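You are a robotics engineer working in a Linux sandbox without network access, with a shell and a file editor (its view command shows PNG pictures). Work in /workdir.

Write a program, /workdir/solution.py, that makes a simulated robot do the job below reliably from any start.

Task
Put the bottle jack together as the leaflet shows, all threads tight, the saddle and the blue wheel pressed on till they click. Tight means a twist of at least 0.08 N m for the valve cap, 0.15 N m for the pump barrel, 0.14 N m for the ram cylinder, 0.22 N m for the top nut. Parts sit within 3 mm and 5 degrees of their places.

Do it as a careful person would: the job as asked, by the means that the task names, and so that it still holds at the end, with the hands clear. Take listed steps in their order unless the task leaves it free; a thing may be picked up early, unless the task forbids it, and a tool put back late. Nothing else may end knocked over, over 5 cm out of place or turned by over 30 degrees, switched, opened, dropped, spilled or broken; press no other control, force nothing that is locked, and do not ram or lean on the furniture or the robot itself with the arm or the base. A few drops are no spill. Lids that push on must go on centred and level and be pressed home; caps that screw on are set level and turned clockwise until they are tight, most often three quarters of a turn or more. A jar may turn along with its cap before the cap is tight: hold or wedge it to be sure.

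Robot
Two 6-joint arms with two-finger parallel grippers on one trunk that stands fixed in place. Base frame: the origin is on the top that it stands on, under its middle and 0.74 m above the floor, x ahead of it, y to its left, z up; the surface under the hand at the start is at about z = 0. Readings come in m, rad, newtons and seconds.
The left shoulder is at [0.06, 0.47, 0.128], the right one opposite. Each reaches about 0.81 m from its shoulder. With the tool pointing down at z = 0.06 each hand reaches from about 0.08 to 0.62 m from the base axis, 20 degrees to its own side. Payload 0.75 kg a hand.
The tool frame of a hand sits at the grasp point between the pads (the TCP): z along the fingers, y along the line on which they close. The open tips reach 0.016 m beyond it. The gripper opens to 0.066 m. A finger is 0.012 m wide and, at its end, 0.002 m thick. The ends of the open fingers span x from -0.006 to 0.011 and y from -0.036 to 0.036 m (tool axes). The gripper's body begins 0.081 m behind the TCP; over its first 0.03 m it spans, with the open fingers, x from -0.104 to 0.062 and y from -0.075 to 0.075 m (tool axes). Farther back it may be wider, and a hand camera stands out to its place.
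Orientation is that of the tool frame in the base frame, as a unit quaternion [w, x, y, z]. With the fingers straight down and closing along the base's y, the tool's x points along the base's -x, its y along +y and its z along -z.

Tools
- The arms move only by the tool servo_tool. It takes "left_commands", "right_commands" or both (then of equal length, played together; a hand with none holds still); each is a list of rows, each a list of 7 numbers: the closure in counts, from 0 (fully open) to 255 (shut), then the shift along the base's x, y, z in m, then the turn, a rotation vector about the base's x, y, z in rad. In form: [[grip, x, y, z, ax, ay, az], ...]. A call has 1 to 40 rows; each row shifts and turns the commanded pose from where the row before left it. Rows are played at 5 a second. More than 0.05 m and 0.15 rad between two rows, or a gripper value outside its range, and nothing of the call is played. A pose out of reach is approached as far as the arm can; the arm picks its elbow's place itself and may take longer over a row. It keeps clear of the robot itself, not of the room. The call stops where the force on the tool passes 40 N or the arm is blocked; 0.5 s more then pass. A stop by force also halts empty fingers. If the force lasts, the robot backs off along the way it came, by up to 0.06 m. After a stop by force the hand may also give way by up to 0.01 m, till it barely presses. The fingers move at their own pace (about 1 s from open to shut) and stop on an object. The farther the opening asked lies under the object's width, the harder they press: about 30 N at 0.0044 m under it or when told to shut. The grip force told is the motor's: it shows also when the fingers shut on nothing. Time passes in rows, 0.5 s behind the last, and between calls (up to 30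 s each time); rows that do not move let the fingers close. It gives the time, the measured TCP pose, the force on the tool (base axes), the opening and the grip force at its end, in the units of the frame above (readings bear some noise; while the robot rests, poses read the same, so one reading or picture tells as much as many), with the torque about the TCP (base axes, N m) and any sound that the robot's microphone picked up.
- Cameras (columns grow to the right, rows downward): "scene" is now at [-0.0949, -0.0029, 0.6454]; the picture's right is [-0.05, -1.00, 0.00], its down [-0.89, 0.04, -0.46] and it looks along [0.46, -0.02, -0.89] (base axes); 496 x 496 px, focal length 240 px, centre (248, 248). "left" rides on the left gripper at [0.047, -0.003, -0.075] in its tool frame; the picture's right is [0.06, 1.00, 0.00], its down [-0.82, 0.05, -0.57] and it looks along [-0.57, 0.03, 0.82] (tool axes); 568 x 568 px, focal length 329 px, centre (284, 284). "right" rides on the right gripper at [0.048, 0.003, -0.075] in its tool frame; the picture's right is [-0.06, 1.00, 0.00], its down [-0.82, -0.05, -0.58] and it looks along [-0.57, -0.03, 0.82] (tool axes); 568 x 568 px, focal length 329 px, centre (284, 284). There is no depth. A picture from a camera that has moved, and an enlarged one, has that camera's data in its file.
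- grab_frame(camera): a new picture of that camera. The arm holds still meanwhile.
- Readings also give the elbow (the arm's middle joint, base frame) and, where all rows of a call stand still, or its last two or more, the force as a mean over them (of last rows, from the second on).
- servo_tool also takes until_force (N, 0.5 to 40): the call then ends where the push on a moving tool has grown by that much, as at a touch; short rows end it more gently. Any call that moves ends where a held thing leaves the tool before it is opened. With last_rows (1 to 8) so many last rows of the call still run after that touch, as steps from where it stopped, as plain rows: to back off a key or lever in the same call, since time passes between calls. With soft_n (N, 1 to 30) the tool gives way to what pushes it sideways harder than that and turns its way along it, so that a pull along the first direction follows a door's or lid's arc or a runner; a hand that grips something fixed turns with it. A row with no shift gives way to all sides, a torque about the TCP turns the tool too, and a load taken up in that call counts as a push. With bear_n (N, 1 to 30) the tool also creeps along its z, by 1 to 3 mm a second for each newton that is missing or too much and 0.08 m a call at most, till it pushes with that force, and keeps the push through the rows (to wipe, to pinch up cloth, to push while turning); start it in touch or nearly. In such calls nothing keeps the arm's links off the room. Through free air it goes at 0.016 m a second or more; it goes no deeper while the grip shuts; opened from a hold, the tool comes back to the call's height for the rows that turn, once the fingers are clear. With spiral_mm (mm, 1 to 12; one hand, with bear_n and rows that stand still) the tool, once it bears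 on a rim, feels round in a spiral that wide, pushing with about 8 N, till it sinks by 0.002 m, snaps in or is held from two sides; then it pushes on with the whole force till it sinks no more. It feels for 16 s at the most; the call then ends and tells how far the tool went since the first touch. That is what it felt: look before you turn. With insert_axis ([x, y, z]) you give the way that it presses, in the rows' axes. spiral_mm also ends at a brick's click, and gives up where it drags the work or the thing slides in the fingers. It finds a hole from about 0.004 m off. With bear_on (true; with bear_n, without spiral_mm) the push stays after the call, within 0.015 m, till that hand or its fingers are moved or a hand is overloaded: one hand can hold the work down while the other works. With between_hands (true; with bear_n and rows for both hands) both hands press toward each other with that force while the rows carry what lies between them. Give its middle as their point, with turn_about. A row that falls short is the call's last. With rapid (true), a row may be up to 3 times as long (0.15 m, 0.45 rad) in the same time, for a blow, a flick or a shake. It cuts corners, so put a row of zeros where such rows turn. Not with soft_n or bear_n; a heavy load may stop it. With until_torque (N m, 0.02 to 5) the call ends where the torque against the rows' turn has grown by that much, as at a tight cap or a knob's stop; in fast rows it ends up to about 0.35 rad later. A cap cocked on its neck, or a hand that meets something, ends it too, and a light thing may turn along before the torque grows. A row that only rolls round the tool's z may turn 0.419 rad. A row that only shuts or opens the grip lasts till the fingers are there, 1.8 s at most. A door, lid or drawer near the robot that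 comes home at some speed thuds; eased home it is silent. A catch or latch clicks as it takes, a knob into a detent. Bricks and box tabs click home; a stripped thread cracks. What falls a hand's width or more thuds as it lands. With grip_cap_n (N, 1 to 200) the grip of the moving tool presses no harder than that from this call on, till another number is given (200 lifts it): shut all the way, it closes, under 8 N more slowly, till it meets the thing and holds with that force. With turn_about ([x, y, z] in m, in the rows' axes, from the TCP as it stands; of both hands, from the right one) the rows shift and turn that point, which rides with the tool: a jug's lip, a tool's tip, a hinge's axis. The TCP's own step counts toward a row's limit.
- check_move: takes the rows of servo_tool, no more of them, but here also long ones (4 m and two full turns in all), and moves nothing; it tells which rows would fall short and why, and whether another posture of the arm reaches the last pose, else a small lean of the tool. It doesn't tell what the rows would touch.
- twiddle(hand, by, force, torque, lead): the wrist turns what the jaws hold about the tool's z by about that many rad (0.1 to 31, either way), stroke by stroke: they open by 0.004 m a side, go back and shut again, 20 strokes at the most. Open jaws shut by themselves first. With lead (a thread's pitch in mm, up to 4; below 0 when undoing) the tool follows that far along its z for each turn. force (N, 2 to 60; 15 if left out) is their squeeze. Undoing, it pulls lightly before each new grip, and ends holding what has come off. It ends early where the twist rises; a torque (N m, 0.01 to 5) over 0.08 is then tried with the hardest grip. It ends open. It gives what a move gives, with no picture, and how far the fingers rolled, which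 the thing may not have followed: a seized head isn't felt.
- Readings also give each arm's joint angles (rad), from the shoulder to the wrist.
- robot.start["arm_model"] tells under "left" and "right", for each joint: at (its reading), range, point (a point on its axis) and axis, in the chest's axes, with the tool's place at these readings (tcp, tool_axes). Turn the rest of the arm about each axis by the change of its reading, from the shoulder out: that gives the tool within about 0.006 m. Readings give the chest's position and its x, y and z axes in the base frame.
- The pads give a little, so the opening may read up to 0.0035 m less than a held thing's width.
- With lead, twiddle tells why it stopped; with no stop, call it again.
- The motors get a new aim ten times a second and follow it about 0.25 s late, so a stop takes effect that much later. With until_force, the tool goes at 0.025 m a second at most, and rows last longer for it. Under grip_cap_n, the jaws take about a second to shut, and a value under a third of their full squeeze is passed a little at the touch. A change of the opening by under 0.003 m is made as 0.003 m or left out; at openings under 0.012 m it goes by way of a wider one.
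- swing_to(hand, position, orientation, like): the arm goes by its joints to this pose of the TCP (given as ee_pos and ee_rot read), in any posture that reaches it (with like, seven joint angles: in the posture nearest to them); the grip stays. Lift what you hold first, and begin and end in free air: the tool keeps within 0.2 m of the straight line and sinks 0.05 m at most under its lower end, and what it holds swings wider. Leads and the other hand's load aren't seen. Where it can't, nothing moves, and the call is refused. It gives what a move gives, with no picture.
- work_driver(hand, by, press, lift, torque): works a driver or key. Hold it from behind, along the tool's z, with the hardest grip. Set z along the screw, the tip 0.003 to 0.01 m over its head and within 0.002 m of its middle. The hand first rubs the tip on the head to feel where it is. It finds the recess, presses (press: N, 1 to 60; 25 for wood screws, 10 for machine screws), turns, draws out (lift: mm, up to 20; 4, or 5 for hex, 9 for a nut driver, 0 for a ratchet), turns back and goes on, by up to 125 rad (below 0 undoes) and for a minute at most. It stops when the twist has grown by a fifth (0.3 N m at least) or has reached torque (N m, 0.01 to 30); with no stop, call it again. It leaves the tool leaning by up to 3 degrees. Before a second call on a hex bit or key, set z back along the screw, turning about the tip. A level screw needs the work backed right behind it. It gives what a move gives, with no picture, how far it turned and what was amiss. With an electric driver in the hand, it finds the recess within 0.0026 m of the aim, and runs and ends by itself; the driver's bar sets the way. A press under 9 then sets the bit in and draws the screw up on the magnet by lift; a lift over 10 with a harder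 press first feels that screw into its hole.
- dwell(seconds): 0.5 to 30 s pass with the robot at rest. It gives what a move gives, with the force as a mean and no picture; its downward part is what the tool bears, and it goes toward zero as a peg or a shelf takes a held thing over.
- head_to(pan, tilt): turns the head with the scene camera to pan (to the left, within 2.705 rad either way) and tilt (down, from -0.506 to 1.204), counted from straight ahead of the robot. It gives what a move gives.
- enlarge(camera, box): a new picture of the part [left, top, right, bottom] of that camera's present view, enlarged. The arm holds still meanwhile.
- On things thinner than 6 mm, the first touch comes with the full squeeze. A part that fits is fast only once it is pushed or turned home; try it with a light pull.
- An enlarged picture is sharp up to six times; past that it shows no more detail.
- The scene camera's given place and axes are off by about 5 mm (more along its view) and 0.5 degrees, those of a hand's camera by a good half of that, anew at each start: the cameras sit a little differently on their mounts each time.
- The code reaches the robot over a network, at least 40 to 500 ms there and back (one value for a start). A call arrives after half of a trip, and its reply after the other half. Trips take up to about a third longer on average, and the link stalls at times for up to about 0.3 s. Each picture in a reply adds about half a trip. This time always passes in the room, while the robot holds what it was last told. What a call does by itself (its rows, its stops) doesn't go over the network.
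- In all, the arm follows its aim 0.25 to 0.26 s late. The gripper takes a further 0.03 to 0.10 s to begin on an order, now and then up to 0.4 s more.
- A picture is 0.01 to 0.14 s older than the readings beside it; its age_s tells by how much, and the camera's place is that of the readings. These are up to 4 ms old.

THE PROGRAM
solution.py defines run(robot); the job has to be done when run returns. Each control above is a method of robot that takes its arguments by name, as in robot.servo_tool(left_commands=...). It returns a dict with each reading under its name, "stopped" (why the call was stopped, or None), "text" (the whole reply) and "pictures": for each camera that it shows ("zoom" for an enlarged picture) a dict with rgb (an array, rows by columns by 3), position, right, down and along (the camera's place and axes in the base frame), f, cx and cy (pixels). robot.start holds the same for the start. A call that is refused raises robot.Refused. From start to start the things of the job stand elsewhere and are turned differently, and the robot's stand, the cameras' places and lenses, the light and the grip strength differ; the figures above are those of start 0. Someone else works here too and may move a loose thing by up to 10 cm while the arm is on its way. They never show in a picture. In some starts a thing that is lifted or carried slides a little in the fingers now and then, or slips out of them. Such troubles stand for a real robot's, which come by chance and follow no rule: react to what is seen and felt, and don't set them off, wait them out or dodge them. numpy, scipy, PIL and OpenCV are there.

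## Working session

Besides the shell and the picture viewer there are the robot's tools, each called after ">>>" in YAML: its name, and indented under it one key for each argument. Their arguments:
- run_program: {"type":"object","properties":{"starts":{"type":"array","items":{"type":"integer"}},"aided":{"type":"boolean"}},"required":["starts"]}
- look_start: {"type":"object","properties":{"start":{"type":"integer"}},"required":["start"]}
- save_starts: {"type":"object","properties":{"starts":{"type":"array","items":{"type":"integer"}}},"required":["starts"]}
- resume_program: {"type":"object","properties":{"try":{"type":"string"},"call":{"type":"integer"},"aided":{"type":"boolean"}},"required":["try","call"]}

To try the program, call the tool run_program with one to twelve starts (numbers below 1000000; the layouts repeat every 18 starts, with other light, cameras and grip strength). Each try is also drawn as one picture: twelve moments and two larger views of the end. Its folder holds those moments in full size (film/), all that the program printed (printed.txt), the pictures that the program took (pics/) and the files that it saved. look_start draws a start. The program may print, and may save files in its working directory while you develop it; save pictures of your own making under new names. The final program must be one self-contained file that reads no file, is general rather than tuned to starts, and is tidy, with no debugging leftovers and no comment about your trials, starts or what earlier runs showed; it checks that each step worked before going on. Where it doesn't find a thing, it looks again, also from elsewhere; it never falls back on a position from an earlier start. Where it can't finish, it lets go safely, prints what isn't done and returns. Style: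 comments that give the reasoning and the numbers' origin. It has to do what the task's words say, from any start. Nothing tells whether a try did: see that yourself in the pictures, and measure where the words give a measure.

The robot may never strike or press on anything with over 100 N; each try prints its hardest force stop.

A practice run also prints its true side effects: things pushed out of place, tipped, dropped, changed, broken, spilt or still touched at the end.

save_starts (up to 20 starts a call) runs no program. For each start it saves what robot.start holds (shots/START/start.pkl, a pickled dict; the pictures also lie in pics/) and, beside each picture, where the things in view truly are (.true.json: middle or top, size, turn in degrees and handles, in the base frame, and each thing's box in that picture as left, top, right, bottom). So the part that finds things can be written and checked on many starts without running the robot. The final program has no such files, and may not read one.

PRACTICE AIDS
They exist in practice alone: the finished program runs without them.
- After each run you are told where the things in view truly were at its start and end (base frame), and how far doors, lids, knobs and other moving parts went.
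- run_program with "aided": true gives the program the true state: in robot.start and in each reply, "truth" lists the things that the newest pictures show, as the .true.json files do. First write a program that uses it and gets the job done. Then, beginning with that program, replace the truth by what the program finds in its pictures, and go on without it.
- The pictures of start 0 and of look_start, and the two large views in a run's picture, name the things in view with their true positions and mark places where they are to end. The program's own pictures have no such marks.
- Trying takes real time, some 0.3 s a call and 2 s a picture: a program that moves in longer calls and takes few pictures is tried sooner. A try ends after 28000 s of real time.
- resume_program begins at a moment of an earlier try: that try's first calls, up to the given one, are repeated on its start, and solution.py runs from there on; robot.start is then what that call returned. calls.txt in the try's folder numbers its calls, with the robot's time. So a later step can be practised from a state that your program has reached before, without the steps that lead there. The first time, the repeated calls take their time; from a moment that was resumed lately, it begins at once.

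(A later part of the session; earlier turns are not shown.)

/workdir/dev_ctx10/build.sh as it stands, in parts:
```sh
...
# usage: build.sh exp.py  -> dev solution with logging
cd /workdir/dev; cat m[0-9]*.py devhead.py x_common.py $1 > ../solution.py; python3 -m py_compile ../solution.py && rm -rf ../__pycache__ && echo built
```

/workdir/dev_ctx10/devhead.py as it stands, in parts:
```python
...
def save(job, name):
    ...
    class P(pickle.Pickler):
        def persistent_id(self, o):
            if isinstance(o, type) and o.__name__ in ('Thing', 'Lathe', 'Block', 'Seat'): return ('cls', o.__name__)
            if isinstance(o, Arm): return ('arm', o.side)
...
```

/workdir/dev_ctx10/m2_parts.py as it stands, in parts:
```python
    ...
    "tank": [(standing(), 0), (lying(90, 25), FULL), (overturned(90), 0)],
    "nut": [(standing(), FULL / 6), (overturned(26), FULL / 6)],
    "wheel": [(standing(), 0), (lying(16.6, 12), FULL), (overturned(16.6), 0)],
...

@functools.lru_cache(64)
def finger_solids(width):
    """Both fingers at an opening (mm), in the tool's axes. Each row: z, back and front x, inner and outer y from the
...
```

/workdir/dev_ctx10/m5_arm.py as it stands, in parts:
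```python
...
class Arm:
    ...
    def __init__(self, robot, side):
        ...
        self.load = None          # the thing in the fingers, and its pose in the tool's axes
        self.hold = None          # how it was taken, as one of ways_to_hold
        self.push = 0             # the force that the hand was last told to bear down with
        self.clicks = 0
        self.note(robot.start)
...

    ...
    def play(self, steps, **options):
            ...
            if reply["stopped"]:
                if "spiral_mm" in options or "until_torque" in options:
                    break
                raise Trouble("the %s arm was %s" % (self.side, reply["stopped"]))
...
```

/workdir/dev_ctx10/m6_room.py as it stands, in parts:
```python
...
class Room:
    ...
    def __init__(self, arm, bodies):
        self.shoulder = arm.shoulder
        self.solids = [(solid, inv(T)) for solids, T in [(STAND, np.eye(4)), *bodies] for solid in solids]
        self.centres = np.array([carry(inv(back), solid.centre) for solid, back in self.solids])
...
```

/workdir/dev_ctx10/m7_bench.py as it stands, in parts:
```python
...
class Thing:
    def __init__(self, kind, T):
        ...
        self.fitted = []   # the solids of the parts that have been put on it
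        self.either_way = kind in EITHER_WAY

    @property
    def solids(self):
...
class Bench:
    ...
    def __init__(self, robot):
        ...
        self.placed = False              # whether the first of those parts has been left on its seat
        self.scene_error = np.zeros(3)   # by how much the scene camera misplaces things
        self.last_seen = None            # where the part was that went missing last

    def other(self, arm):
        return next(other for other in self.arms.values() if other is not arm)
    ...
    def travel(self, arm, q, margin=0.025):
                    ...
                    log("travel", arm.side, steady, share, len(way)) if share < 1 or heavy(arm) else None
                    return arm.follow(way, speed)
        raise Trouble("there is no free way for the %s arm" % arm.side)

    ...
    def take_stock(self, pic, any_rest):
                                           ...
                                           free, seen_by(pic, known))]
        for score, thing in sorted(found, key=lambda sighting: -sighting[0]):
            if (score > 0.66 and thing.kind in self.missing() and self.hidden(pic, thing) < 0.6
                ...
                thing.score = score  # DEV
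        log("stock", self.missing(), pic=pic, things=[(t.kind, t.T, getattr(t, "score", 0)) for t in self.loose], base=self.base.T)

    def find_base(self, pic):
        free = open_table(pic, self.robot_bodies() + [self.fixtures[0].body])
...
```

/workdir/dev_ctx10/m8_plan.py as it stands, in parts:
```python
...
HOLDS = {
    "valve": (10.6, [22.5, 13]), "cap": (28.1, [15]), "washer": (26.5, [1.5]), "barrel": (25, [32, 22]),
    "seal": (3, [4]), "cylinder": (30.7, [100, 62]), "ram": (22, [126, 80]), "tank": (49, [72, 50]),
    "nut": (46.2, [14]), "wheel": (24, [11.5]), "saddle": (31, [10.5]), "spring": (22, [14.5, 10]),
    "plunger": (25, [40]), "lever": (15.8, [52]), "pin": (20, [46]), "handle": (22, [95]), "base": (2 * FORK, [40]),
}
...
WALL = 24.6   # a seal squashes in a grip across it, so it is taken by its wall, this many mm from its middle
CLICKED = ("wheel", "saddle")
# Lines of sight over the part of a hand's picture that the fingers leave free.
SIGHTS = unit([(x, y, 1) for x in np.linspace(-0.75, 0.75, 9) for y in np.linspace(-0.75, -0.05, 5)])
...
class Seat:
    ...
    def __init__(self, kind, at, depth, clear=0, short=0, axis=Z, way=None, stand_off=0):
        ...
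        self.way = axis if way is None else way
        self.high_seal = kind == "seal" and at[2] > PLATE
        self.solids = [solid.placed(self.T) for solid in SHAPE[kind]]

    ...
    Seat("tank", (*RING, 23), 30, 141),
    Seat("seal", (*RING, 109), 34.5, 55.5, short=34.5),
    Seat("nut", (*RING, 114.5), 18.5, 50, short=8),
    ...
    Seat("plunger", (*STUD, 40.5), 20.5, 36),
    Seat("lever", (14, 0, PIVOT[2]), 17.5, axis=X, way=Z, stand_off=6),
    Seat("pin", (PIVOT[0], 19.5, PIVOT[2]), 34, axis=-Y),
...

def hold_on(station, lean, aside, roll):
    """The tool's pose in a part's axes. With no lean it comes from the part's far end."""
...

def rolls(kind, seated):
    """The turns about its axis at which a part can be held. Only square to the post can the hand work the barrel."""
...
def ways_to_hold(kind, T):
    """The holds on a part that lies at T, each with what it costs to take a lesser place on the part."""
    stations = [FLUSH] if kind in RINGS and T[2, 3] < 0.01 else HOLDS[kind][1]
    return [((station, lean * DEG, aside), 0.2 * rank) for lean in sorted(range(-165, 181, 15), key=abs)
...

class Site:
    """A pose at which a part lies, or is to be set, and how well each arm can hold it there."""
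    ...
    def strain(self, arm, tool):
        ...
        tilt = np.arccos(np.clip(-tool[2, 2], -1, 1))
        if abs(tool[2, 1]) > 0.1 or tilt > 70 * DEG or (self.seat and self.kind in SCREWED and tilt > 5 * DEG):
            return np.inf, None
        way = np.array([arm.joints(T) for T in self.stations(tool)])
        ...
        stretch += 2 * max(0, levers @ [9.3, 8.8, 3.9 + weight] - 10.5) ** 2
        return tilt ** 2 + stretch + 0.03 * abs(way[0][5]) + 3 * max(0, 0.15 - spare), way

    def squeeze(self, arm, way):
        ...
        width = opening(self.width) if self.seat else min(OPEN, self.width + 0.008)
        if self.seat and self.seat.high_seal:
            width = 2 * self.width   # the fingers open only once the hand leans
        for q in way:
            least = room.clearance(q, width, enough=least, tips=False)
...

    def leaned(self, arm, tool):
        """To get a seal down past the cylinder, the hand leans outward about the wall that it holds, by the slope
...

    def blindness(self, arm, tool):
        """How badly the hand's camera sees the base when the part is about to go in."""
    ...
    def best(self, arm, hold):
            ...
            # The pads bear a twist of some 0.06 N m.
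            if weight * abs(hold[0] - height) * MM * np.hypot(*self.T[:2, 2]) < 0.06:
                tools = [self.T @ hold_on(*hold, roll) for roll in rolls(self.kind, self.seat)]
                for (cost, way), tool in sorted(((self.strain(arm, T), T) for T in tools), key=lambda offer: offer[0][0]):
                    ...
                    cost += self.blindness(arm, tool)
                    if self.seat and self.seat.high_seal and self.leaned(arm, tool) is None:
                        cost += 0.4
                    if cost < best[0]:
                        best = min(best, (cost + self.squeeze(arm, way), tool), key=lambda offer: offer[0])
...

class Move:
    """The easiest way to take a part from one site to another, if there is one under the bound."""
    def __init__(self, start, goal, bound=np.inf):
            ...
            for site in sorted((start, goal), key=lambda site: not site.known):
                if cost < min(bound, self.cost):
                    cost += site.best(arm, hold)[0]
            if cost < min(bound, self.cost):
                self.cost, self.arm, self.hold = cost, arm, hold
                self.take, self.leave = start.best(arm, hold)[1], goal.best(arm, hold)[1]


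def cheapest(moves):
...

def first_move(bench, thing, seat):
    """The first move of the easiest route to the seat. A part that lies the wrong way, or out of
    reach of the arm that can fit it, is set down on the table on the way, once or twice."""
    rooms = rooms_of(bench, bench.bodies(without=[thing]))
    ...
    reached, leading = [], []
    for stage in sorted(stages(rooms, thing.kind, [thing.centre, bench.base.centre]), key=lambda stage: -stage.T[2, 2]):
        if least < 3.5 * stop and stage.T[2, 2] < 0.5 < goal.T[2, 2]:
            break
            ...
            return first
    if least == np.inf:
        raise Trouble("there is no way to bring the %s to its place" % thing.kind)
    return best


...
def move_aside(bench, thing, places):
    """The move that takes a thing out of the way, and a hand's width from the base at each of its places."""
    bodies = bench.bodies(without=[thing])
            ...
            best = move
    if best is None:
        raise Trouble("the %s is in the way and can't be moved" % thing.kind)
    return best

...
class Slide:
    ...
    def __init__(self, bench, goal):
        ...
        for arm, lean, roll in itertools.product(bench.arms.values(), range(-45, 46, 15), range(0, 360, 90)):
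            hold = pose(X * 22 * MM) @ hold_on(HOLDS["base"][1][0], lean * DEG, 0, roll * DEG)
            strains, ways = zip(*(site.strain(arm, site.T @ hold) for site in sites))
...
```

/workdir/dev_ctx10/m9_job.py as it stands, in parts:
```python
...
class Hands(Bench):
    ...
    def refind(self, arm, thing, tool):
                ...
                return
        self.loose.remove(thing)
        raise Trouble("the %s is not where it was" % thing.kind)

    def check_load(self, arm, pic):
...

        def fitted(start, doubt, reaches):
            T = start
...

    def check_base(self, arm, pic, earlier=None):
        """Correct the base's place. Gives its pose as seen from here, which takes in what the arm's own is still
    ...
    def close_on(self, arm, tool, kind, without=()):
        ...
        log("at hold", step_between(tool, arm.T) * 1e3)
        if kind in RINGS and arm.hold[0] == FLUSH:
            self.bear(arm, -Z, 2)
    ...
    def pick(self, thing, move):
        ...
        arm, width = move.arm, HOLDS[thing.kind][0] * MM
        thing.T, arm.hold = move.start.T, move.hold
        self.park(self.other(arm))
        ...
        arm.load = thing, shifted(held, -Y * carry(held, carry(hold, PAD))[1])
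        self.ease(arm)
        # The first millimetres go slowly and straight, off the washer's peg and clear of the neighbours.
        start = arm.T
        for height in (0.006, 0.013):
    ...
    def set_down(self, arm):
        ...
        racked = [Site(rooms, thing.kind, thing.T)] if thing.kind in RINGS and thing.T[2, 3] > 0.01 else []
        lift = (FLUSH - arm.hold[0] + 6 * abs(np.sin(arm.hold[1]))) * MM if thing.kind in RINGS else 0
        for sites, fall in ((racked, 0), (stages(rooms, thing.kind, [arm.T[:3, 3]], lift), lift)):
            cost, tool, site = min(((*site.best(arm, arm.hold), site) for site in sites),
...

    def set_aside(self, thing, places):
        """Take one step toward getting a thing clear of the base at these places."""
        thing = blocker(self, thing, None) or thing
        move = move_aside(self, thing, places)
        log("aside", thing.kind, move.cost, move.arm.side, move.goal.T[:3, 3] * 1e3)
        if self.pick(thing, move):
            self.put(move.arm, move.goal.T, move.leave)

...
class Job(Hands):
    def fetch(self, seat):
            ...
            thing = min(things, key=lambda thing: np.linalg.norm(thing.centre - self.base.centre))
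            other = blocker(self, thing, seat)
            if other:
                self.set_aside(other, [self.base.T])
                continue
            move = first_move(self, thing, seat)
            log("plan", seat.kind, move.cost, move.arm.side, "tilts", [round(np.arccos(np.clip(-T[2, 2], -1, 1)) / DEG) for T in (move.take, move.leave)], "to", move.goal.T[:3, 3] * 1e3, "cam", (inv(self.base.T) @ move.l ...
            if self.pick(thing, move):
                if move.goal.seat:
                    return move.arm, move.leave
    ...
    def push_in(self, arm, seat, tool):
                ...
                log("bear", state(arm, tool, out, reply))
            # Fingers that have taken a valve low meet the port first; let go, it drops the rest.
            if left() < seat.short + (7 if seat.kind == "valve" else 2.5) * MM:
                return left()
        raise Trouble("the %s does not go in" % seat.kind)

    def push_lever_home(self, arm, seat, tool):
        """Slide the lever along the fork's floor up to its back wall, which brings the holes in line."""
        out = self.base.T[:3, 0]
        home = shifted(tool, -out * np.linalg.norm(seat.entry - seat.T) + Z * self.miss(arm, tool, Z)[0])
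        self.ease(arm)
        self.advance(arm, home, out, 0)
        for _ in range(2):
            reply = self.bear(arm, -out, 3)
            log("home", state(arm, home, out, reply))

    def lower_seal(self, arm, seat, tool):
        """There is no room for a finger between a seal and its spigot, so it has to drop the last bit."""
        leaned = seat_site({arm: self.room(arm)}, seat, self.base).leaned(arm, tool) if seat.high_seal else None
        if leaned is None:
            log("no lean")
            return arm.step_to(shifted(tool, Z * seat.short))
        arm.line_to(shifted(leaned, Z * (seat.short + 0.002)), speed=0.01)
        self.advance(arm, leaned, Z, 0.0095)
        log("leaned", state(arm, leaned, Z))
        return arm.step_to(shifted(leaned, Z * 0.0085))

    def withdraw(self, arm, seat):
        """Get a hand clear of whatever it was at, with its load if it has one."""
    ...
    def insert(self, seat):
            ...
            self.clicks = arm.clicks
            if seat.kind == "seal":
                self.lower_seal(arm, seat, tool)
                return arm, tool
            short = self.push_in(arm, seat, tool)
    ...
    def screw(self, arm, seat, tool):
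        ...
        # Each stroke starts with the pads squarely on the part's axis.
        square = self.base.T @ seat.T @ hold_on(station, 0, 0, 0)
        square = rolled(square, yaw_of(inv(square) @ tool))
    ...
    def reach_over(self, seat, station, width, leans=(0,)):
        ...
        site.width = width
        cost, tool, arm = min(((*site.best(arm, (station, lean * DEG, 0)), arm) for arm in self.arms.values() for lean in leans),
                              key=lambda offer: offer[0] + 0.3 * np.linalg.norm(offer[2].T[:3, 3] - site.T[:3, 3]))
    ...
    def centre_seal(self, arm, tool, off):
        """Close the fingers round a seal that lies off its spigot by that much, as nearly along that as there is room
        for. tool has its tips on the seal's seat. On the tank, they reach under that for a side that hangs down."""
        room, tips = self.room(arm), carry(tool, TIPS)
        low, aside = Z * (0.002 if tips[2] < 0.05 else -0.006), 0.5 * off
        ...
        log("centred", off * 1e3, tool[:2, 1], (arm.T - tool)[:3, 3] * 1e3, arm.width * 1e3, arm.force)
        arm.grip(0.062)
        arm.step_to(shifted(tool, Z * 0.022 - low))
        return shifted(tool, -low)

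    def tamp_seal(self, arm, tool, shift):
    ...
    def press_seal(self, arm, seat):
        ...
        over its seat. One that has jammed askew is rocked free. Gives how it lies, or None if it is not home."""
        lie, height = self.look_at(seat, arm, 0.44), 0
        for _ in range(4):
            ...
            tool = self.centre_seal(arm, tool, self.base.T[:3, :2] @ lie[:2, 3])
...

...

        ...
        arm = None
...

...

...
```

```bash
cd /workdir/dev; export OMP_NUM_THREADS=1; cat > /tmp/e.py <<'E'
from ed import *
P,J,B,A,R,S='m8_plan.py','m9_job.py','m7_bench.py','m5_arm.py','m6_room.py','m2_parts.py'
# holds
sub(P,'''"valve": (10.6, [22.5, 13]), "cap": (28.1, [15]),''','''"valve": (10.6, [22.5, 13]), "cap": (28.1, [15, 10]),''')
sub(P,'''"wheel": (24, [11.5]), "saddle": (31, [10.5]),''','''"wheel": (24, [11.5, 6]), "saddle": (31, [10.5, 6]),''')
sub(P,'''CLICKED = ("wheel", "saddle")
''','''CANT = 30 * DEG   # a hand that leans outward by a little more than a finger's back slopes gets down beside the cylinder
CLICKED = ("wheel", "saddle")
# A hold: the place on the part's axis, the hand's lean about the line on which the fingers close,
# and for a seal how far off its axis the pads are and how the hand leans outward from there.
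Hold = collections.namedtuple("Hold", "station lean aside cant", defaults=(0, 0, 0))
''')
sub(P,'''        self.high_seal = kind == "seal" and at[2] > PLATE
''','')
sub(P,'''Seat("seal", (*RING, 109), 34.5, 55.5, short=34.5)''','''Seat("seal", (*RING, 109), 4.5, 55.5, short=4.5)''')
sub(P,'''way=Z, stand_off=6)''','''way=Z, stand_off=3.5)''')
cut(P,'def hold_on(','def rolls(','''def hold_on(hold, roll=0):
    """The tool's pose in a part's axes. With no lean it comes from the part's far end."""
    on_axis = pose((0, 0, hold.station * MM), turn(Z * roll) @ DOWN @ turn(Y * hold.lean))
    return on_axis @ pose(Y * hold.aside * MM, X * hold.cant) @ pose(-PAD)


''')
cut(P,'''    stations = [FLUSH] if kind''','class Site','''    flush = kind in RINGS and T[2, 3] < 0.01
    holds = [(Hold(station, lean * DEG, aside), 0.2 * rank) for lean in sorted(range(-165, 181, 15), key=abs)
             for rank, station in enumerate([FLUSH] if flush else HOLDS[kind][1]) for aside in ((WALL, -WALL) if kind == "seal" else (0,))]
    # A canted hand has the middle of the seal's round wall 3 mm beyond that of its pads, so that the tips stand out little.
    return holds + [(Hold(2.5 + 3 * np.cos(CANT), 0, side * (WALL + 3 * np.sin(CANT)), side * CANT), 0)
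                    for side in (1, -1) if kind == "seal" and not flush]


''')
sub(P,'''        if abs(tool[2, 1]) > 0.1 or tilt > 70 * DEG or (self.seat and self.kind in SCREWED and tilt > 5 * DEG):
''','''        askew = abs(tool[2, 1]) > 0.1 and self.kind != "seal"
        if askew or tilt > 70 * DEG or (self.seat and self.kind in SCREWED and tilt > 5 * DEG):
''')
sub(P,'''        return tilt ** 2 + stretch + 0.03''','''        # A leaning hand sees the ram end on, and would not notice if it hung askew.
        return (3 if self.seat and self.kind == "ram" else 1) * tilt ** 2 + stretch + 0.03''')
sub(P,'''        if self.seat and self.seat.high_seal:
            width = 2 * self.width   # the fingers open only once the hand leans
''','')
cut(P,'    def leaned(','    def blindness(','')
sub(P,'''                    if self.seat and self.seat.high_seal and self.leaned(arm, tool) is None:
                        cost += 0.4
''','')
sub(P,'abs(hold[0] - height)','abs(hold.station - height)')
sub(P,'hold_on(*hold, roll)','hold_on(hold, roll)')
sub(P,'''            if cost < min(bound, self.cost):
                self.cost, self.arm, self.hold = cost, arm, hold
                self.take, self.leave = start.best(arm, hold)[1], goal.best(arm, hold)[1]
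''','''            if cost < min(bound, self.cost):
                take, leave = start.best(arm, hold)[1], goal.best(arm, hold)[1]
                if start.kind in HEAVY and hold.lean and not direct(arm, take, leave):
                    cost += 0.6
                if cost < min(bound, self.cost):
                    self.cost, self.arm, self.hold, self.take, self.leave = cost, arm, hold, take, leave
''')
sub(P,'''class Move:''','''def direct(arm, start, goal):
    """Whether the joints let the hand go straight from over one pose to over another. If not, a leaning
    hand may have to tilt on its way, and a heavy load swivels then."""
    way = np.array([arm.joints(shifted(between(start, goal, share), Z * 0.04)) for share in np.linspace(0, 1, 12)])
    return min(map(leeway, way)) > 0 and np.abs(np.diff(way, axis=0)).max() < 1


class Move:''')
sub(P,'''def first_move(bench''','''def rack_sites(bench, rooms):
    """The free places for a seal on the rack."""
    poses = [rack.T @ pose(np.array(at) * MM) @ RESTS[kind][0][0] for rack in bench.fixtures[1:] for kind, at in RACK if kind == "seal"]
    return [Site(rooms, "seal", T) for T in poses if all(np.linalg.norm(thing.centre - T[:3, 3]) > 0.04 for thing in bench.loose)]


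def first_move(bench''')
sub(P,'''is set down on the table on the way, once or twice."""''','''is set down on the table on the way, once or twice;
    a seal on its rack, as a canted hand can't take it from the table."""''')
sub(P,'''    for stage in sorted(stages(rooms, thing.kind, [thing.centre, bench.base.centre]), key=lambda stage: -stage.T[2, 2]):
''','''    stops = rack_sites(bench, rooms) if thing.kind == "seal" else stages(rooms, thing.kind, [thing.centre, bench.base.centre])
    for stage in sorted(stops, key=lambda stage: -stage.T[2, 2]):
''')
sub(P,'''hold_on(HOLDS["base"][1][0], lean * DEG, 0, roll * DEG)''','''hold_on(Hold(HOLDS["base"][1][0], lean * DEG), roll * DEG)''')
sub(S,'''(overturned(26), FULL / 6)],''','''(overturned(26), FULL / 6), (lying(26, 27), FULL)],''')
sub('devhead.py',"'Block', 'Seat')","'Block', 'Seat', 'Hold')")
# room
sub(R,'''@functools.lru_cache(64)
def hand_skin''','''# The robot keeps its hands this far from its shoulders' axes, and refuses to go on otherwise.
GUARDS = [rod(FINGER, 88, 40, 190, at=(60, y, 0)) for y in (470, -470)]


@functools.lru_cache(64)
def hand_skin''')
sub(R,'[(STAND, np.eye(4)), *bodies]','[(STAND + GUARDS, np.eye(4)), *bodies]')
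# arm
sub(A,'''        self.hold = None          # how it was taken, as one of ways_to_hold
''','''        self.hold = None          # how it was taken
        self.jolted = False       # whether it has since been tilted or has met something
''')
sub(A,'''                if "spiral_mm" in options or "until_torque" in options:
''','''                if "spiral_mm" in options or "until_torque" in options or "left the tool" in reply["stopped"]:
''')
sub(B,'''                    return arm.follow(way, speed)
''','''                    arm.jolted |= heavy(arm) and not steady
                    return arm.follow(way, speed)
''')
# hands
cut(J,'''        def fitted(start, doubt, reaches):''','''    def check_base(''','''        whole = Outline(pic, solids, prior, fingers).weight.sum() + 1e-9

        def fitted(start, slide, swivel, reaches):
            T, doubt = start, [slide * MM, min(slide, 1.2) * 0.6 * MM, slide * MM, min(swivel, 1) * DEG, swivel * DEG, min(swivel, 1) * DEG]
            for reach in reaches:
                T, share, _ = fit(pic, solids, T, doubt, fingers, reach, start, pads)
            # A quarter of any outline finds edges by chance, and a pose that shows less of it proves less.
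            return (share - 0.25) * min(1, Outline(pic, solids, T, fingers).weight.sum() / whole), T

        first, trials = fitted(prior, 0.7, 0.4, (6, 4)), [fitted(prior, 3, 3 if heavy(arm) else 1, (20, 10, 4))]
        # The flutes on the wheel's rim would pass for its edges at a swivel.
        if first[0] < 0.35 and arm.jolted and thing.kind != "wheel":
            trials += [fitted(prior @ pads @ pose(rot=Y * swivel * DEG) @ inv(pads), 2, 6, (10, 4)) for swivel in range(-40, 41, 8)]
        elif first[0] < 0.35:
            trials += [fitted(shifted(prior, -pic.T[2, :3] * by), 3, 1, (10, 4)) for by in (0.005, 0.01)]
        second = max(trials, key=lambda trial: trial[0])
        seen = arm.mount @ (second if second[0] > first[0] + 0.08 else first)[1]
        log("load", thing.kind, arm.jolted, arm.width * 1e3, *[(round(s, 2), step_between(pose(PAD), arm.mount @ T @ pads) * ([1e3] * 3 + [1 / DEG] * 3)) for s, T in (first, second)], pic=pic, kind=thing.kind, held=held, seen=seen, mount=arm.mount, width=arm.width)
        arm.load = thing, seen
        swivel = wrap(np.arctan2(seen[0, 2], -seen[2, 2]) - arm.hold.lean)
        if abs(swivel) > 5 * DEG:
            arm.hold = arm.hold._replace(lean=arm.hold.lean + swivel)
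        return abs(swivel) > 5 * DEG

''')
sub(J,'arm.hold[0] == FLUSH','arm.hold.station == FLUSH')
sub(J,'thing.T, arm.hold = move.start.T, move.hold','thing.T, arm.hold, arm.jolted = move.start.T, move.hold, False')
sub(J,'''        lift = (FLUSH - arm.hold[0] + 6 * abs(np.sin(arm.hold[1]))) * MM if thing.kind in RINGS else 0
''','''        station, lean, _, cant = arm.hold
        lift = (FLUSH - station + 6 * abs(np.sin(lean)) + 8 * abs(np.sin(cant))) * MM if thing.kind in RINGS else 0
''')
sub(J,'''            if left() < seat.short + (7 if seat.kind == "valve" else 2.5) * MM:
                return left()
''','''            if self.miss(arm, tool, out)[1] > 0.007:
                break
            if left() < seat.short + (7 if seat.kind == "valve" else 2.5) * MM:
                return left()
''')
sub(J,'''            # Fingers that have taken a valve low meet the port first; let go, it drops the rest.
            if self.miss(arm, tool, out)[1] > 0.007:
                break
''','''            if self.miss(arm, tool, out)[1] > 0.007:   # it has slid off beside its seat
                break
            # Fingers that have taken a valve low meet the port first; let go, it drops the rest.
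''')
cut(J,'    def push_lever_home(','    def withdraw(','''    def push_lever_home(self, arm, seat, tool):
        """Slide the lever along the fork's floor up to its back wall, which brings the holes in line.
        Where its nose catches in a hole of the fork, it tries again nearer to either side."""
        out, across = self.base.T[:3, :2].T
        home, left = shifted(tool, -out * np.linalg.norm(seat.entry - seat.T) + Z * self.miss(arm, tool, Z)[0]), 0
        self.ease(arm)
        for aside in (0, 1.5, -1.5, 3, -3):
            lane = shifted(home, across * aside * MM)
            if aside:
                arm.step_to(shifted(lane, out * (left + 0.002)))
            self.advance(arm, lane, out, 0)
            reply = self.bear(arm, -out, 3, 2)
            log("home", aside, state(arm, home, out, reply))
            left = self.miss(arm, home, out)[0]
            if left < 2.2 * MM:
                return
        raise Trouble("the lever does not go home")

''')
sub(J,'''            self.ease(arm)
            for by in np.arange(0.005, far''','''            self.ease(arm)
            arm.jolted = True
            for by in np.arange(0.005, far''')
sub(J,'''            if seat.kind == "seal":
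                self.lower_seal(arm, seat, tool)
''','''            if seat.kind == "seal":   # there is no room for a finger between it and its spigot, so it drops the last bit
                arm.step_to(shifted(tool, Z * seat.short))
                log("lowered", state(arm, tool, Z))
''')
sub(J,'hold_on(station, 0, 0, 0)','hold_on(Hold(station))')
sub(J,'(station, lean * DEG, 0)','Hold(station, lean * DEG)')
E
python3 - < /tmp/e.py; grep -n "hold\[" m*.py; cat t_site.py | head -40; cat m4_find.py | sed -n 1,229p | grep -n "^def \|^[A-Z]"
```

```text
from lib import *
NAMES={'jack base':'base','check valve':'valve','valve cap':'cap','copper washer':'washer','pump barrel':'barrel','tank seal':'seal','ram cylinder':'cylinder','jack ram':'ram','oil tank':'tank','top nut':'nut','jack saddle':'saddle','return spring':'spring','pump plunger':'plunger','pump lever':'lever','pivot pin':'pin','jack handle':'handle'}
class R: start=pickle.load(open(f'../shots/3/start.pkl','rb'))
def bench_of(d):
    fn='/tmp/bench_%s.pkl'%d[-2:]
    b=Bench(R)
    for a in b.arms.values(): a.read=PARKED[a.side]
    if not os.path.exists(fn):
        E=entries(os.path.basename(d)); e=E[0]
        b.fixtures=[Thing('leaflet',find_leaflet(e['whole']))]; b.find_base(e['close']); b.take_stock(e['close'],False); b.place_rack()
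        for k in b.missing():
            for t in E[-1]['truth']:
                if NAMES.get(t['name'])==k: b.loose.append(Thing(k,pose([*t['centre'][:2],0])))
        pickle.dump((b.base.T,[(t.kind,t.T) for t in b.loose],[(t.kind,t.T) for t in b.fixtures]),open(fn,'wb'))
    B,L,F=pickle.load(open(fn,'rb')); b.base.T=B; b.loose=[Thing(*x) for x in L]; b.fixtures=[Thing(*x) for x in F]
    return b
def step_costs(b,B):
    base=Thing('base',B); out=[]
    for n,seat in enumerate(b.to_fit):
        base.fitted=[s for e in b.to_fit[:n] for s in e.solids]
        rooms=rooms_of(b,[t.body for t in [base,*b.fixtures]]); site=seat_site(rooms,seat,base)
        if seat.kind in RINGS: c=max(Move(Site(rooms,r.kind,r.T),site).cost for r in b.loose if r.kind==seat.kind)
        else: c=min(site.best(a,h)[0]+x for h,x in ways_to_hold(seat.kind,site.T) for a in rooms)
        out.append('%s %.1f'%(seat.kind[:3],c))
    return ' '.join(out)
if __name__=='__main__':
  for d in sorted(glob.glob('../runs/040_*'))[int(sys.argv[1])::2]:
    b=bench_of(d); t0=time.time()
    print(int(d[-2:])%18,'handle %.3f'%handle_room(b,b.base.T),step_costs(b,b.base.T),round(time.time()-t0),flush=True)
5:GREY, MIRROR, HIDDEN = STEEL, 9, 10   # what a pixel is to look like, beside the stuffs above
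6:MAIN_HUE = {"base": RED, "tank": RED, "handle": RED, "valve": BRASS, "pin": BRASS, "washer": COPPER,
10:def hues(pic):
33:def looks(pic, stuff, rays, normal):
93:def on_plane(pic, pixel, height):
99:def middle(solids):
104:def best_shift(pic, solids, T, reach, others=()):
114:def match(pic, solids, T, reach, others=()):
122:def spun(solids, T, angle):
128:def settle(pic, solids, T, reach, others=()):
152:def patches(pic, hue, free):
165:def sightings(pic, solids, hue, rests, free, others=()):
198:def find_leaflet(pic):
219:def open_table(pic, bodies=()):
```

```bash
cd /workdir/dev; sed -n 93,229p m4_find.py
```

```text
def on_plane(pic, pixel, height):
    """The place at that height which a pixel shows."""
    ray = pic.rays(pixel) @ pic.T[:3, :3].T
    return pic.T[:3, 3] + ray * (height - pic.T[2, 3]) / np.minimum(ray[..., 2:], -0.05)


def middle(solids):
    points = np.vstack([s.points for s in solids])
    return (points.min(axis=0) + points.max(axis=0)) / 2


def best_shift(pic, solids, T, reach, others=()):
    """The pixel, within reach of where the middle of a body is expected, at which its colours are
    best shown, and the score there. T is in the camera's axes."""
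    stencil = Stencil(pic, solids, T, others)
    steps = int(reach / stencil.step) + 1
    scores = stencil.scores(hues(pic), steps)
    row, column = np.unravel_index(scores.argmax(), scores.shape)
    return scores[row, column], pic.pixels(carry(T, middle(solids))) + (np.array([column, row]) - steps) * stencil.step


def match(pic, solids, T, reach, others=()):
    """Slide a body over the table, by up to reach pixels, to where its colours are. Gives the
    score and the pose; T is in the base frame."""
    score, pixel = best_shift(pic, solids, inv(pic.T) @ T, reach, others)
    centre = carry(T, middle(solids))
    return score, shifted(T, on_plane(pic, pixel, centre[2]) - centre)


def spun(solids, T, angle):
    """The pose of a body that is turned on the spot."""
    centre = carry(T, middle(solids))
    return pose(centre, Z * angle) @ pose(-centre) @ T


def settle(pic, solids, T, reach, others=()):
    """Fit a body that rests on the table to the picture, within reach pixels: first by its colours, as gleams
    and shadows have edges too. Gives a score of up to 1, and the pose, in which it rests as it did."""
    # A tall body's top shifts by more pixels than its middle does, so the first match may overshoot.
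    for reach in (reach, 0.4 * reach, 0.15 * reach)[:3 if reach > 8 else 1]:
        score, T = match(pic, solids, T, reach, others)
    half = np.abs(carry(pose(rot=T[:3, :3]), np.vstack([s.points for s in solids]) - middle(solids))[:, :2]).max()
    for step in (0.003 / half, -0.003 / half, 0.0015 / half, -0.0015 / half) if abs(T[2, 2]) < 0.5 or half > 0.04 else ():
        for _ in range(5):
            trial = match(pic, solids, spun(solids, T, step), 4, others)
            if trial[0] <= score:
                break
            score, T = trial
    centre = carry(T, middle(solids))
    frame, found = pose(centre), inv(pic.T) @ T
    for reach in (max(6, 2.5 * MM * pic.f / np.linalg.norm(centre - pic.T[:3, 3])), 4):
        found, share, _ = fit(pic, solids, found, [3 * MM, 3 * MM, 0.3 * MM, 0.002, 0.002, 0.1], others, reach,
                              inv(pic.T) @ T, inv(T) @ frame)
    colour = Stencil(pic, solids, found, others).scores(hues(pic), 0)[0, 0]
    moved = pic.T @ found @ inv(T) @ frame
    level = pose([*moved[:2, 3], centre[2]], Z * yaw_of(moved)) @ inv(frame) @ T
    return (colour + min(share / 0.75, 1)) / 2, level


def patches(pic, hue, free):
    """The patches of one class where free allows, as (middle pixel, half size in pixels, area in m^2)."""
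    mask = cv2.morphologyEx(((hues(pic) == hue) & free).astype(np.uint8), cv2.MORPH_OPEN, np.ones((2, 2)))
    mask = cv2.morphologyEx(mask, cv2.MORPH_CLOSE, np.ones((5, 5)))
    _, _, stats, centres = cv2.connectedComponentsWithStats(mask)
    found = []
    for (x, y, w, h, area), centre in zip(stats[1:], centres[1:]):
        scale = np.linalg.norm(on_plane(pic, centre, 0.015) - pic.T[:3, 3]) / pic.f
        if area * scale ** 2 > 50 * MM ** 2:
            found.append((centre, max(w, h) / 2, area * scale ** 2))
    return found


def sightings(pic, solids, hue, rests, free, others=()):
    """Where in the picture a body could be that shows mostly that hue, as a list of (score, pose)."""
    marked = [s for s in solids if s.stuff == hue] or solids
    found = []
    for pixel, half, area in patches(pic, hue, free):
        for rest, period in rests:
            centre = carry(rest, middle(marked))
            if hue == GREY and rest[2, 2] > 0.9:
                centre[2] = carry(rest, 2 * middle(solids) * Z)[2]
            length = np.ptp(carry(rest, np.vstack([s.points for s in solids]))[:, :2], axis=0).max()
            trials = []
            for yaw in np.arange(0, period, max(6 * DEG, min(20 * DEG, 0.018 / length))) if period else [0]:
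                T = pose(on_plane(pic, pixel, centre[2]), Z * yaw) @ pose(-centre) @ rest
                if not trials:
                    shown = Stencil(pic, solids, inv(pic.T) @ T)
                    scale = np.linalg.norm(carry(T, middle(marked)) - pic.T[:3, 3]) / pic.f * shown.step
                    if area < 0.3 * np.sum(shown.look == hue) * scale ** 2:
                        break
                trials.append(match(pic, solids, T, half + 4))
            trials.sort(key=lambda trial: -trial[0])
            kept = []
            for score, T in trials:
                if score > max(0.35, trials[0][0] - 0.15) and all(np.linalg.norm(turn_of(inv(T) @ K)) > 0.5 for K in kept):
                    kept.append(T)
            for T in kept[:3]:
                score, T = settle(pic, solids, T, 4, others)
                # Black parts have a third of the table's brightness at most, steel ones over a half.
                if hue == GREY and (Stencil(pic, solids, inv(pic.T) @ T).brightness(pic) < 0.44) != (solids[0].stuff == BLACK):
                    score -= 0.25
                found.append((score, T))
    return sorted(found, key=lambda sighting: -sighting[0])


def find_leaflet(pic):
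    """The leaflet's foot is a straight notch in the table as seen from above: paper behind it,
    table before it and beside its ends."""
    cell = 4 * MM
    xs, ys = np.arange(0.25, 0.8, cell), np.arange(-0.6, 0.6, cell)
    grid = np.stack([*np.meshgrid(xs, ys, indexing="ij"), np.zeros((len(xs), len(ys)))], axis=-1)
    notch = np.zeros((20, 131), np.float32)
    notch[:5, 13:-13], notch[5:10, 13:-13] = 1 / 525, -1 / 525
    notch[10:, :13] = notch[10:, -13:] = 1 / 260
    notch[10:, 13:26] = notch[10:, -26:-13] = -1 / 260
    best = (-np.inf, None)
    for yaw in np.arange(-15, 15.1, 1) * DEG:
        at = pic.pixels(carry(inv(pic.T) @ pose(rot=Z * yaw), grid)).astype(np.float32)
        table = cv2.remap((hues(pic) == TABLE).astype(np.float32), at[..., 0], at[..., 1], cv2.INTER_LINEAR)
        scores = cv2.matchTemplate(table, notch, cv2.TM_CCORR) / 2
        i, j = np.unravel_index(scores.argmax(), scores.shape)
        if scores[i, j] > best[0]:
            best = scores[i, j], pose(rot=Z * yaw) @ pose((xs[i + 5] - cell / 2, ys[j + 65], 0))
    return best[1]


def open_table(pic, bodies=()):
    """The pixels that show the table and are not covered by one of the bodies."""
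    step = 4
    grid = np.stack(np.meshgrid(*(np.arange(0, n + step, step) for n in pic.size)), axis=-1)
    x, y, _ = np.moveaxis(on_plane(pic, grid, 0), -1, 0)
    free = (x > -0.1) & (x < 0.8) & (np.abs(y) < 0.64)
    owner = cast([(solids, inv(pic.T) @ T) for solids, T in bodies], pic.rays(grid[free]))[1]
    free[free] = owner < 0
    free = cv2.erode(free.astype(np.uint8), np.ones((3, 3)), borderValue=1)
    free = np.kron(free, np.ones((step, step), np.uint8))[2:pic.size[1] + 2, 2:pic.size[0] + 2] > 0
    return free & (cv2.erode(pic.rgb.max(axis=2), np.ones((7, 7))) > 0)   # a mosaic has empty corners
```

```bash
cd /workdir/dev; export OMP_NUM_THREADS=1; cat > /tmp/e.py <<'E'
from ed import *
P,J,B,A,R,S='m8_plan.py','m9_job.py','m7_bench.py','m5_arm.py','m6_room.py','m2_parts.py'
sub(B,'''        self.either_way = kind in EITHER_WAY
''','''        self.either_way = kind in EITHER_WAY
        self.doubtful = False   # whether it may have fallen, and has not been seen from close up since
''')
sub(B,'''        self.last_seen = None            # where the part was that went missing last
''','''        self.last_seen = None            # where the part was that went missing last
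        self.lifted = set()              # the kinds of the parts that the hands have lifted
''')
cut(B,'''        for score, thing in sorted(found, key=lambda sighting: -sighting[0]):''','''        log("stock"''','''
        def merit(sighting):
            """A part that has never been lifted will hardly rest otherwise than it was laid out."""
            score, thing = sighting
            as_laid = np.allclose(thing.T[2], RESTS[thing.kind][0][0][2], atol=0.005)
            return score + as_laid * (0.02 if thing.kind in self.lifted else 0.08)

        for score, thing in sorted(found, key=merit, reverse=True):
            if (score > 0.66 and thing.kind in self.missing() and self.hidden(pic, thing) < 0.6
                    and not any(thing.overlaps(t) or t.overlaps(thing) for t in self.loose)):
                self.loose.append(thing)
                thing.doubtful = any_rest
                thing.score = score  # DEV
''')
sub(B,'''    def find_base(self, pic):''','''    def inspect(self, thing):
        """Tell from close up, and a little from the side, how a thing rests. What was seen before holds if that fails."""
        arm = self.nearer_arm(thing.centre)
        pic = self.go_and_look(arm, thing.centre, 0.17, unit(unit(thing.centre - arm.shoulder[:3, 3]) - 2 * Z))
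        self.loose.remove(thing)
        if pic is not None:
            self.take_stock(pic, any_rest=True)
        if thing.kind in self.missing():
            self.loose.append(thing)
        for other in self.loose:
            other.doubtful &= np.linalg.norm(other.centre - thing.centre) > 0.05

    def find_base(self, pic):''')
sub(P,'''    if least == np.inf:
        raise Trouble("there is no way to bring the %s to its place" % thing.kind)
    return best
''','''    return best if least < np.inf else None
''')
sub(P,'''"""The first move of the easiest route to the seat. A part''','''"""The first move of the easiest route to the seat, if there is one. A part''')
sub(P,'''    if best is None:
        raise Trouble("the %s is in the way and can't be moved" % thing.kind)
''','')
sub(P,'''from the base at each of its places."""''','''from the base at each of its places, or None."""''')
sub(J,'''        move = move_aside(self, thing, places)
''','''        move = move_aside(self, thing, places)
        if move is None:
            self.rake(thing)
''')
sub(J,'''    def set_aside(self''','''    def rake(self, thing):
        """Push a thing that no hand can take toward free room, with closed fingers. It has to be looked for anew then."""
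        skin, centre = carry(thing.T, skin_of(thing.kind)), thing.centre * [1, 1, 0]
        rooms = rooms_of(self, self.bodies(without=[thing]))
        ways = sorted((turn(Z * yaw) for yaw in np.arange(0, FULL, FULL / 16)), key=lambda way: -sum(
            rooms[self.arms["left"]].gap(skin + way @ Y * far, table=False) for far in (0.01, 0.04, 0.06)))
        for way, share, cant, lean, roll, arm in itertools.product(ways[:9], (0.55, 0.75), (0, 25, -25), (0, 30, -30), (0, HALF), rooms):
            height, (across, along, up) = share * skin[:, 2].max(), ((skin - centre) @ way).T
            # The fingers' backs slope by one in two.
            behind = np.min((along - (up - height) / 2)[(up > height - 2 * MM) & (np.abs(across) < 0.012)], initial=0) - 3 * MM
            tool = pose(centre + way @ [0, behind, height], way @ turn(Z * roll) @ DOWN @ turn(X * cant * DEG) @ turn(Y * lean * DEG)) @ pose(-TIPS)
            path = [shifted(tool, Z * 0.05), tool, shifted(tool, way @ Y * 0.045)]
            if all(leeway(q) > 0 and rooms[arm].clearance(q, 0, enough=MM) > 0 for q in map(arm.joints, path)):
                log("rake", thing.kind, arm.side, way @ Y, share, cant, lean, roll, behind * 1e3)
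                self.park(self.other(arm))
                arm.grip(0.002)
                self.travel(arm, arm.joints(path[0]))
                for by in (0.02, 0):
                    arm.settle_at(shifted(tool, Z * by))
                self.loose.remove(thing)
                arm.line_to(path[2], speed=0.004)
                self.draw_back(arm)
                raise Trouble("the %s had to be pushed out of its corner" % thing.kind)
        raise Trouble("no hand can get at the %s" % thing.kind)

    def set_aside(self''')
sub(J,'''            other = blocker(self, thing, seat)
''','''            if thing.doubtful:
                self.inspect(thing)
                continue
            other = blocker(self, thing, seat)
''')
sub(J,'''            move = first_move(self, thing, seat)
''','''            move = first_move(self, thing, seat)
            if move is None:
                self.rake(thing)
''')
sub(J,'''        self.loose.remove(thing)
        if abs(arm.width - width)''','''        self.loose.remove(thing)
        self.lifted.add(thing.kind)
        if abs(arm.width - width)''')
cut(J,'    def look_at(','    def fit_part(','''    def look_at(self, seat, arm):
        """The part's pose in its seat's axes, or None if it is not seen there. The hand that has just left it looks
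        first; where that leaves doubt, the nearer hand looks from two sides. Up to 45 % of its outline may find edges
        at an empty seat in one view, but hardly in all. Less proof will do for a part that is known to be nowhere else."""
        place, views = carry(self.base.T @ seat.T, middle(SHAPE[seat.kind])), []
        for along in [None] * bool(arm) + [unit(self.base.T[:3, :3] @ [0, side, -1.5]) for side in (1, -1)]:
            if along is not None:
                arm = self.nearer_arm(place)
            pic = arm.look() if along is None else self.go_and_look(arm, place, 0.16, along)
            with contextlib.suppress(Trouble):
                views += [self.how_it_lies(arm, seat, pic)] if pic else []
            if views and views[-1][0] > 0.5:
                return views[-1][1]
        if not views:
            raise Trouble("the base is not where it was")
        if np.median([share for share, _ in views]) > (0.28 if self.nowhere_else else 0.38):
            return max(views, key=lambda view: view[0])[1]
        return None

''')
sub(J,'self.look_at(seat, arm, 0.44)','self.look_at(seat, arm)')
sub(J,'self.look_at(seat, arm, 0.4)','self.look_at(seat, arm)')
sub(J,'''        # What has just been felt to go in needs less of a proof than what is found there after a trouble.
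''','')
sub(J,'self.look_at(seat, arm, 0.3))','self.look_at(seat, arm))')
sub(J,'''        self.to_fit.pop(0)
        self.placed = False
''','''        self.to_fit.pop(0)
        self.placed = self.nowhere_else = False
''')
cut(J,'''        if self.placed or seat.kind in self.missing():''','''    def work(''','''        self.nowhere_else = False
        if self.placed or seat.kind in self.missing():
            self.placed = self.look_at(seat, None) is not None
        self.search(any_rest=True)
        if seat.kind in self.missing() and not self.placed:
            self.nowhere_else = True
            self.placed = self.look_at(seat, None) is not None

''')
sub(B,'''        self.scene_error = np.zeros(3)''','''        self.nowhere_else = False        # whether the table has been searched for it in vain
        self.scene_error = np.zeros(3)''')
sub(J,'failures > 5','failures > 7')
E
python3 - < /tmp/e.py; python3 - <<'E'
import pickle,collections,numpy as np
S=pickle.load(open('/tmp/seated.pkl','rb')); print(type(S),len(S)); print(S[0].keys() if isinstance(S[0],dict) else S[0])
E
cd ../runs; grep -h " seated " 044*/log.txt | awk '{k[$3]=k[$3]" "substr($5,2,3)} END{for(i in k) print i, k[i]}' | cut -c1-330
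```

```text
<class 'list'> 582
dict_keys(['run', 'call', 'kind', 'n', 'k', 'dist', 'share', 'Tc', 'base', 'mount', 'width', 'raw'])
barrel  .60 .76 .71 .70 .60 .70 .69 .73 .59 .70
cap  .70 .66 .59 .77 .65 .56 .50 .55 .81 .79 .56 .54 .56 .70 .69 .50 .76 .63 .53 .50 .69 .65 .76
wheel  .79 .74 .77 .77 .73 .62
nut  .77 .80 .77 .46 .52 .78
washer  .63 .59 .55 .57 .38 .64 .62 .66 .59 .47 .63 .53
tank  .68 .50 .07 .65 .49 .58 .59 .23 .59 .50 .60 .56 .58
pin  .68 .76 .78 .78 .44 .74
plunger  .74 .79 .84 .77 .72
saddle  .60 .59 .76 .73 .63
ram  .61 .66 .66 .59 .70 .65 .59 .63 .71 .32 .20 .12
cylinder  .69 .71 .70 .68 .78 .68 .69 .71 .71 .58
lever  .80 .79 .80 .57 .80
spring  .63 .67 .69 .68 .69
seal  .67 .70 .73 .71 .75 .75 .76 .71 .69 .69 .68 .70 .74 .77 .80 .71 .70 .73 .71 .78 .79 .69 .61 .57 .57 .67 .70 .54 .52 .67 .78 .79 .73 .72 .78 .73 .69 .46 .66 .70 .72 .30 .61 .70 .46 .73 .58 .61 .63 .70 .73 .66 .61 .65 .63 .73 .74 .65 .63 .65 .62 .71 .74 .67 .67 .67 .73 .70 .76 .63 .63 .63 .77 .71 .71 .66 .61 .57 .54 .70 .71 
handle  .69 .63 .77 .81
valve  .64 .73 .67 .51 .71 .57 .69 .72 .67 .69 .62 .71 .72 .63 .60 .26 .46 .61 .67 .68 .74 .63 .72
```

```bash
cd /workdir/dev; export OMP_NUM_THREADS=1; cat > /tmp/e.py <<'E'
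from ed import *
P,J,B,A,R,S='m8_plan.py','m9_job.py','m7_bench.py','m5_arm.py','m6_room.py','m2_parts.py'
sub(J,''' but hardly in all. Less proof will do for a part that is known to be nowhere else."""''',''' but hardly in most."""''')
sub(J,'(0.28 if self.nowhere_else else 0.38)','0.38')
sub(J,'self.placed = self.nowhere_else = False','self.placed = False')
sub(J,'''        self.nowhere_else = False
''','')
sub(J,'''        if seat.kind in self.missing() and not self.placed:
            self.nowhere_else = True
            self.placed = self.look_at(seat, None) is not None
''','')
sub(B,'''        self.nowhere_else = False        # whether the table has been searched for it in vain
''','')
sub(J,'''        arm.grip(0.062)
        arm.step_to(shifted(tool, Z * 0.022 - low))
        return shifted(tool, -low)
''','''        closed = arm.width < 54.7 * MM
        arm.grip(0.062)
        arm.step_to(shifted(tool, Z * 0.022 - low))
        return shifted(tool, -low) if closed else None
''')
sub(J,'''they reach under that for a side that hangs down."""''','''they reach under that for a side that hangs down.
        Gives the tool's pose as it has been turned, or None if the seal jams the fingers."""''')
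sub(J,'''            for shift in (17, -17, 0) if height > 6.5 * MM else (0,):
''','''            shifts, height = (17, -17, 0) if height > 6.5 * MM else (0,), 0
            for shift in () if tool is None else shifts:
''')
E
python3 - < /tmp/e.py; cat > x_test.py <<'E'


def drop_test(job, kinds):
    chance = np.random.default_rng(int(abs(job.base.T[0, 3]) * 1e7))
    for kind in chance.permutation(kinds)[:4]:
        seat = next(s for s in STEPS if s.kind == kind)
        job.to_fit, job.placed = [s for s in STEPS if s.kind == kind], False
        log("DROP", kind)
        try:
            thing = next(t for t in job.loose if t.kind == kind)
            rooms = rooms_of(job, job.bodies(without=[thing]))
            site = sites_of(rooms, thing)[0]
            move = Move(site, site)
            if move.cost == np.inf or not job.pick(thing, move):
                continue
            arm = move.arm
            goal = shifted(arm.T, (job.base.centre - arm.T[:3, 3]) * [1, 1, 0] * chance.uniform(0, 0.25) + Z * chance.uniform(0.02, 0.15))
            job.travel(arm, arm.joints(goal))
            arm.load = None
            arm.grip(arm.width + 0.004)
        except (Trouble, StopIteration) as t:
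            log("TROUBLE before drop", t)
        for failures in range(1, 4):
            try:
                job.recover(seat, regrip=False)
                log("after drop", [(t.kind, (t.centre * 1e3).round(), round(t.T[2, 2], 1)) for t in job.loose if t.kind == kind], truth=job.robot.grab_frame(camera="scene").get("truth"))
                if kind in ("cap", "valve"):
                    keep = job.loose
                    last = [t for t in keep if t.kind == kind and t.doubtful]
                    others = [t for t in keep if t.kind == kind and not t.doubtful] if last else []
                    job.loose = [t for t in keep if t not in others]; job.fixtures += others; job.to_fit = job.to_fit[:2 - len(others)]
                arm, tool = job.fetch(seat)
                job.check_load(arm, arm.look())
                log("DROP OK", kind, arm.hold, truth=job.robot.grab_frame(camera="scene").get("truth"))
                job.set_down(arm)
                break
            except Trouble as t:
                log("TROUBLE", t)
        log("saved drop", kind, "wall %.0f" % (time.time() - Spy.t0))
        if time.time() - Spy.t0 > 3300:
            break
    job.to_fit = []


def begin(job):
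    job.survey()
    job.to_fit = list(STEPS[6:11])
    global PATIENCE
    PATIENCE = 1500
    try:
        job.work()
    except Trouble as t:
        log("GAVE UP", t)
    log("final", truth_of(job, "seal"))
    with contextlib.suppress(Trouble):
        job.leave()
    drop_test(job, ["barrel", "pin", "handle", "cap", "plunger", "nut", "wheel", "saddle", "valve", "lever", "spring", "pin", "barrel"])
    return job
E
cat build.sh; cat t_fake.py | head -50
```

```text
#!/bin/bash
# usage: build.sh exp.py  -> dev solution with logging
cd /workdir/dev; cat m[0-9]*.py devhead.py x_common.py $1 > ../solution.py; python3 -m py_compile ../solution.py && rm -rf ../__pycache__ && echo built
"""Control-flow smoke test with a kinematic stand-in robot; vision is skipped."""
from lib import *
import traceback
class Fake:
    class Refused(Exception): pass
    def __init__(self,job):
        self.job=job; self.n=0; self.rows=0
        self.T={s:tool_at(SHOULDER[s],a.read) for s,a in job.arms.items()}; self.w={s:a.width for s,a in job.arms.items()}
        self.floor=0; self.turn=0
    def servo_tool(self,**k):
        self.n+=1; stopped=None
        for s in self.T:
            rows=k.get(s+'_commands',[])
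            assert len(rows)<=40
            for r in rows:
                m=3 if k.get('rapid') else 1
                assert np.linalg.norm(r[1:4])<=0.05*m and np.linalg.norm(r[4:])<=0.15*m,r
                assert 0<=r[0]<=255
                self.T[s]=pose(self.T[s][:3,3]+r[1:4],turn(r[4:])@self.T[s][:3,:3]); self.rows+=1
                self.w[s]=0.066*(1-r[0]/255) if r[0]<255 else HOLDS[self.kind()][0]*MM
            if rows and 'bear_n' in k and self.job.to_fit and self.job.arms[s].load:
                a=self.job.arms[s]; seat=self.job.to_fit[0]; out=self.job.base.T[:3,:3]@seat.way
                off=(a.T@a.load[1]-self.job.base.T@seat.entry)[:3,3]
                if np.linalg.norm(np.cross(off,out))<0.005: self.T[s]=shifted(self.T[s],-out*max(0,off@out-seat.short))
            if rows and 'until_torque' in k:
                self.turn+=1
                if self.turn>3:
                    stopped='stopped by torque'
                    for r in rows[::-1]: self.T[s]=pose(self.T[s][:3,3]-r[1:4],turn(r[4:]).T@self.T[s][:3,:3])
            elif 'bear_n' in k: self.turn=0
        out=dict(clock=self.rows*0.2+self.n*0.7,stopped=stopped,text='heard: snap' if k.get('bear_n',0)>15 else '')
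        for s,T in self.T.items():
            x,y,z,w=Rotation.from_matrix(T[:3,:3]).as_quat()
            out.update({s+'_ee_pos':T[:3,3],s+'_ee_rot':[w,x,y,z],s+'_width':self.w[s],s+'_force':[0,0,0],s+'_moment':np.zeros(3)})
        return out
    def kind(self): return self.cur
def setup(state):
    job=restore(Job,None,'/workdir/runs/'+state)
    for a in job.arms.values(): a.read=PARKED[a.side]-a.offsets; a.aim_afresh(); a.load=None
    r=Fake(job); job.robot=r
    for a in job.arms.values(): a.robot=r
    return job,r
Arm.look=lambda self:None
Hands.check_load=lambda self,arm,pic:False
Hands.check_base=lambda self,arm,pic,earlier=None:self.base.T
def refind(self,arm,thing,tool):
    self.robot.cur=thing.kind; self.travel(arm,self.lookout(arm,thing,tool))
Hands.refind=refind
LIES=[]
Job.look_at=lambda self,seat,arm,enough:(LIES.pop(0) if LIES and seat.kind=='seal' else np.eye(4))
```

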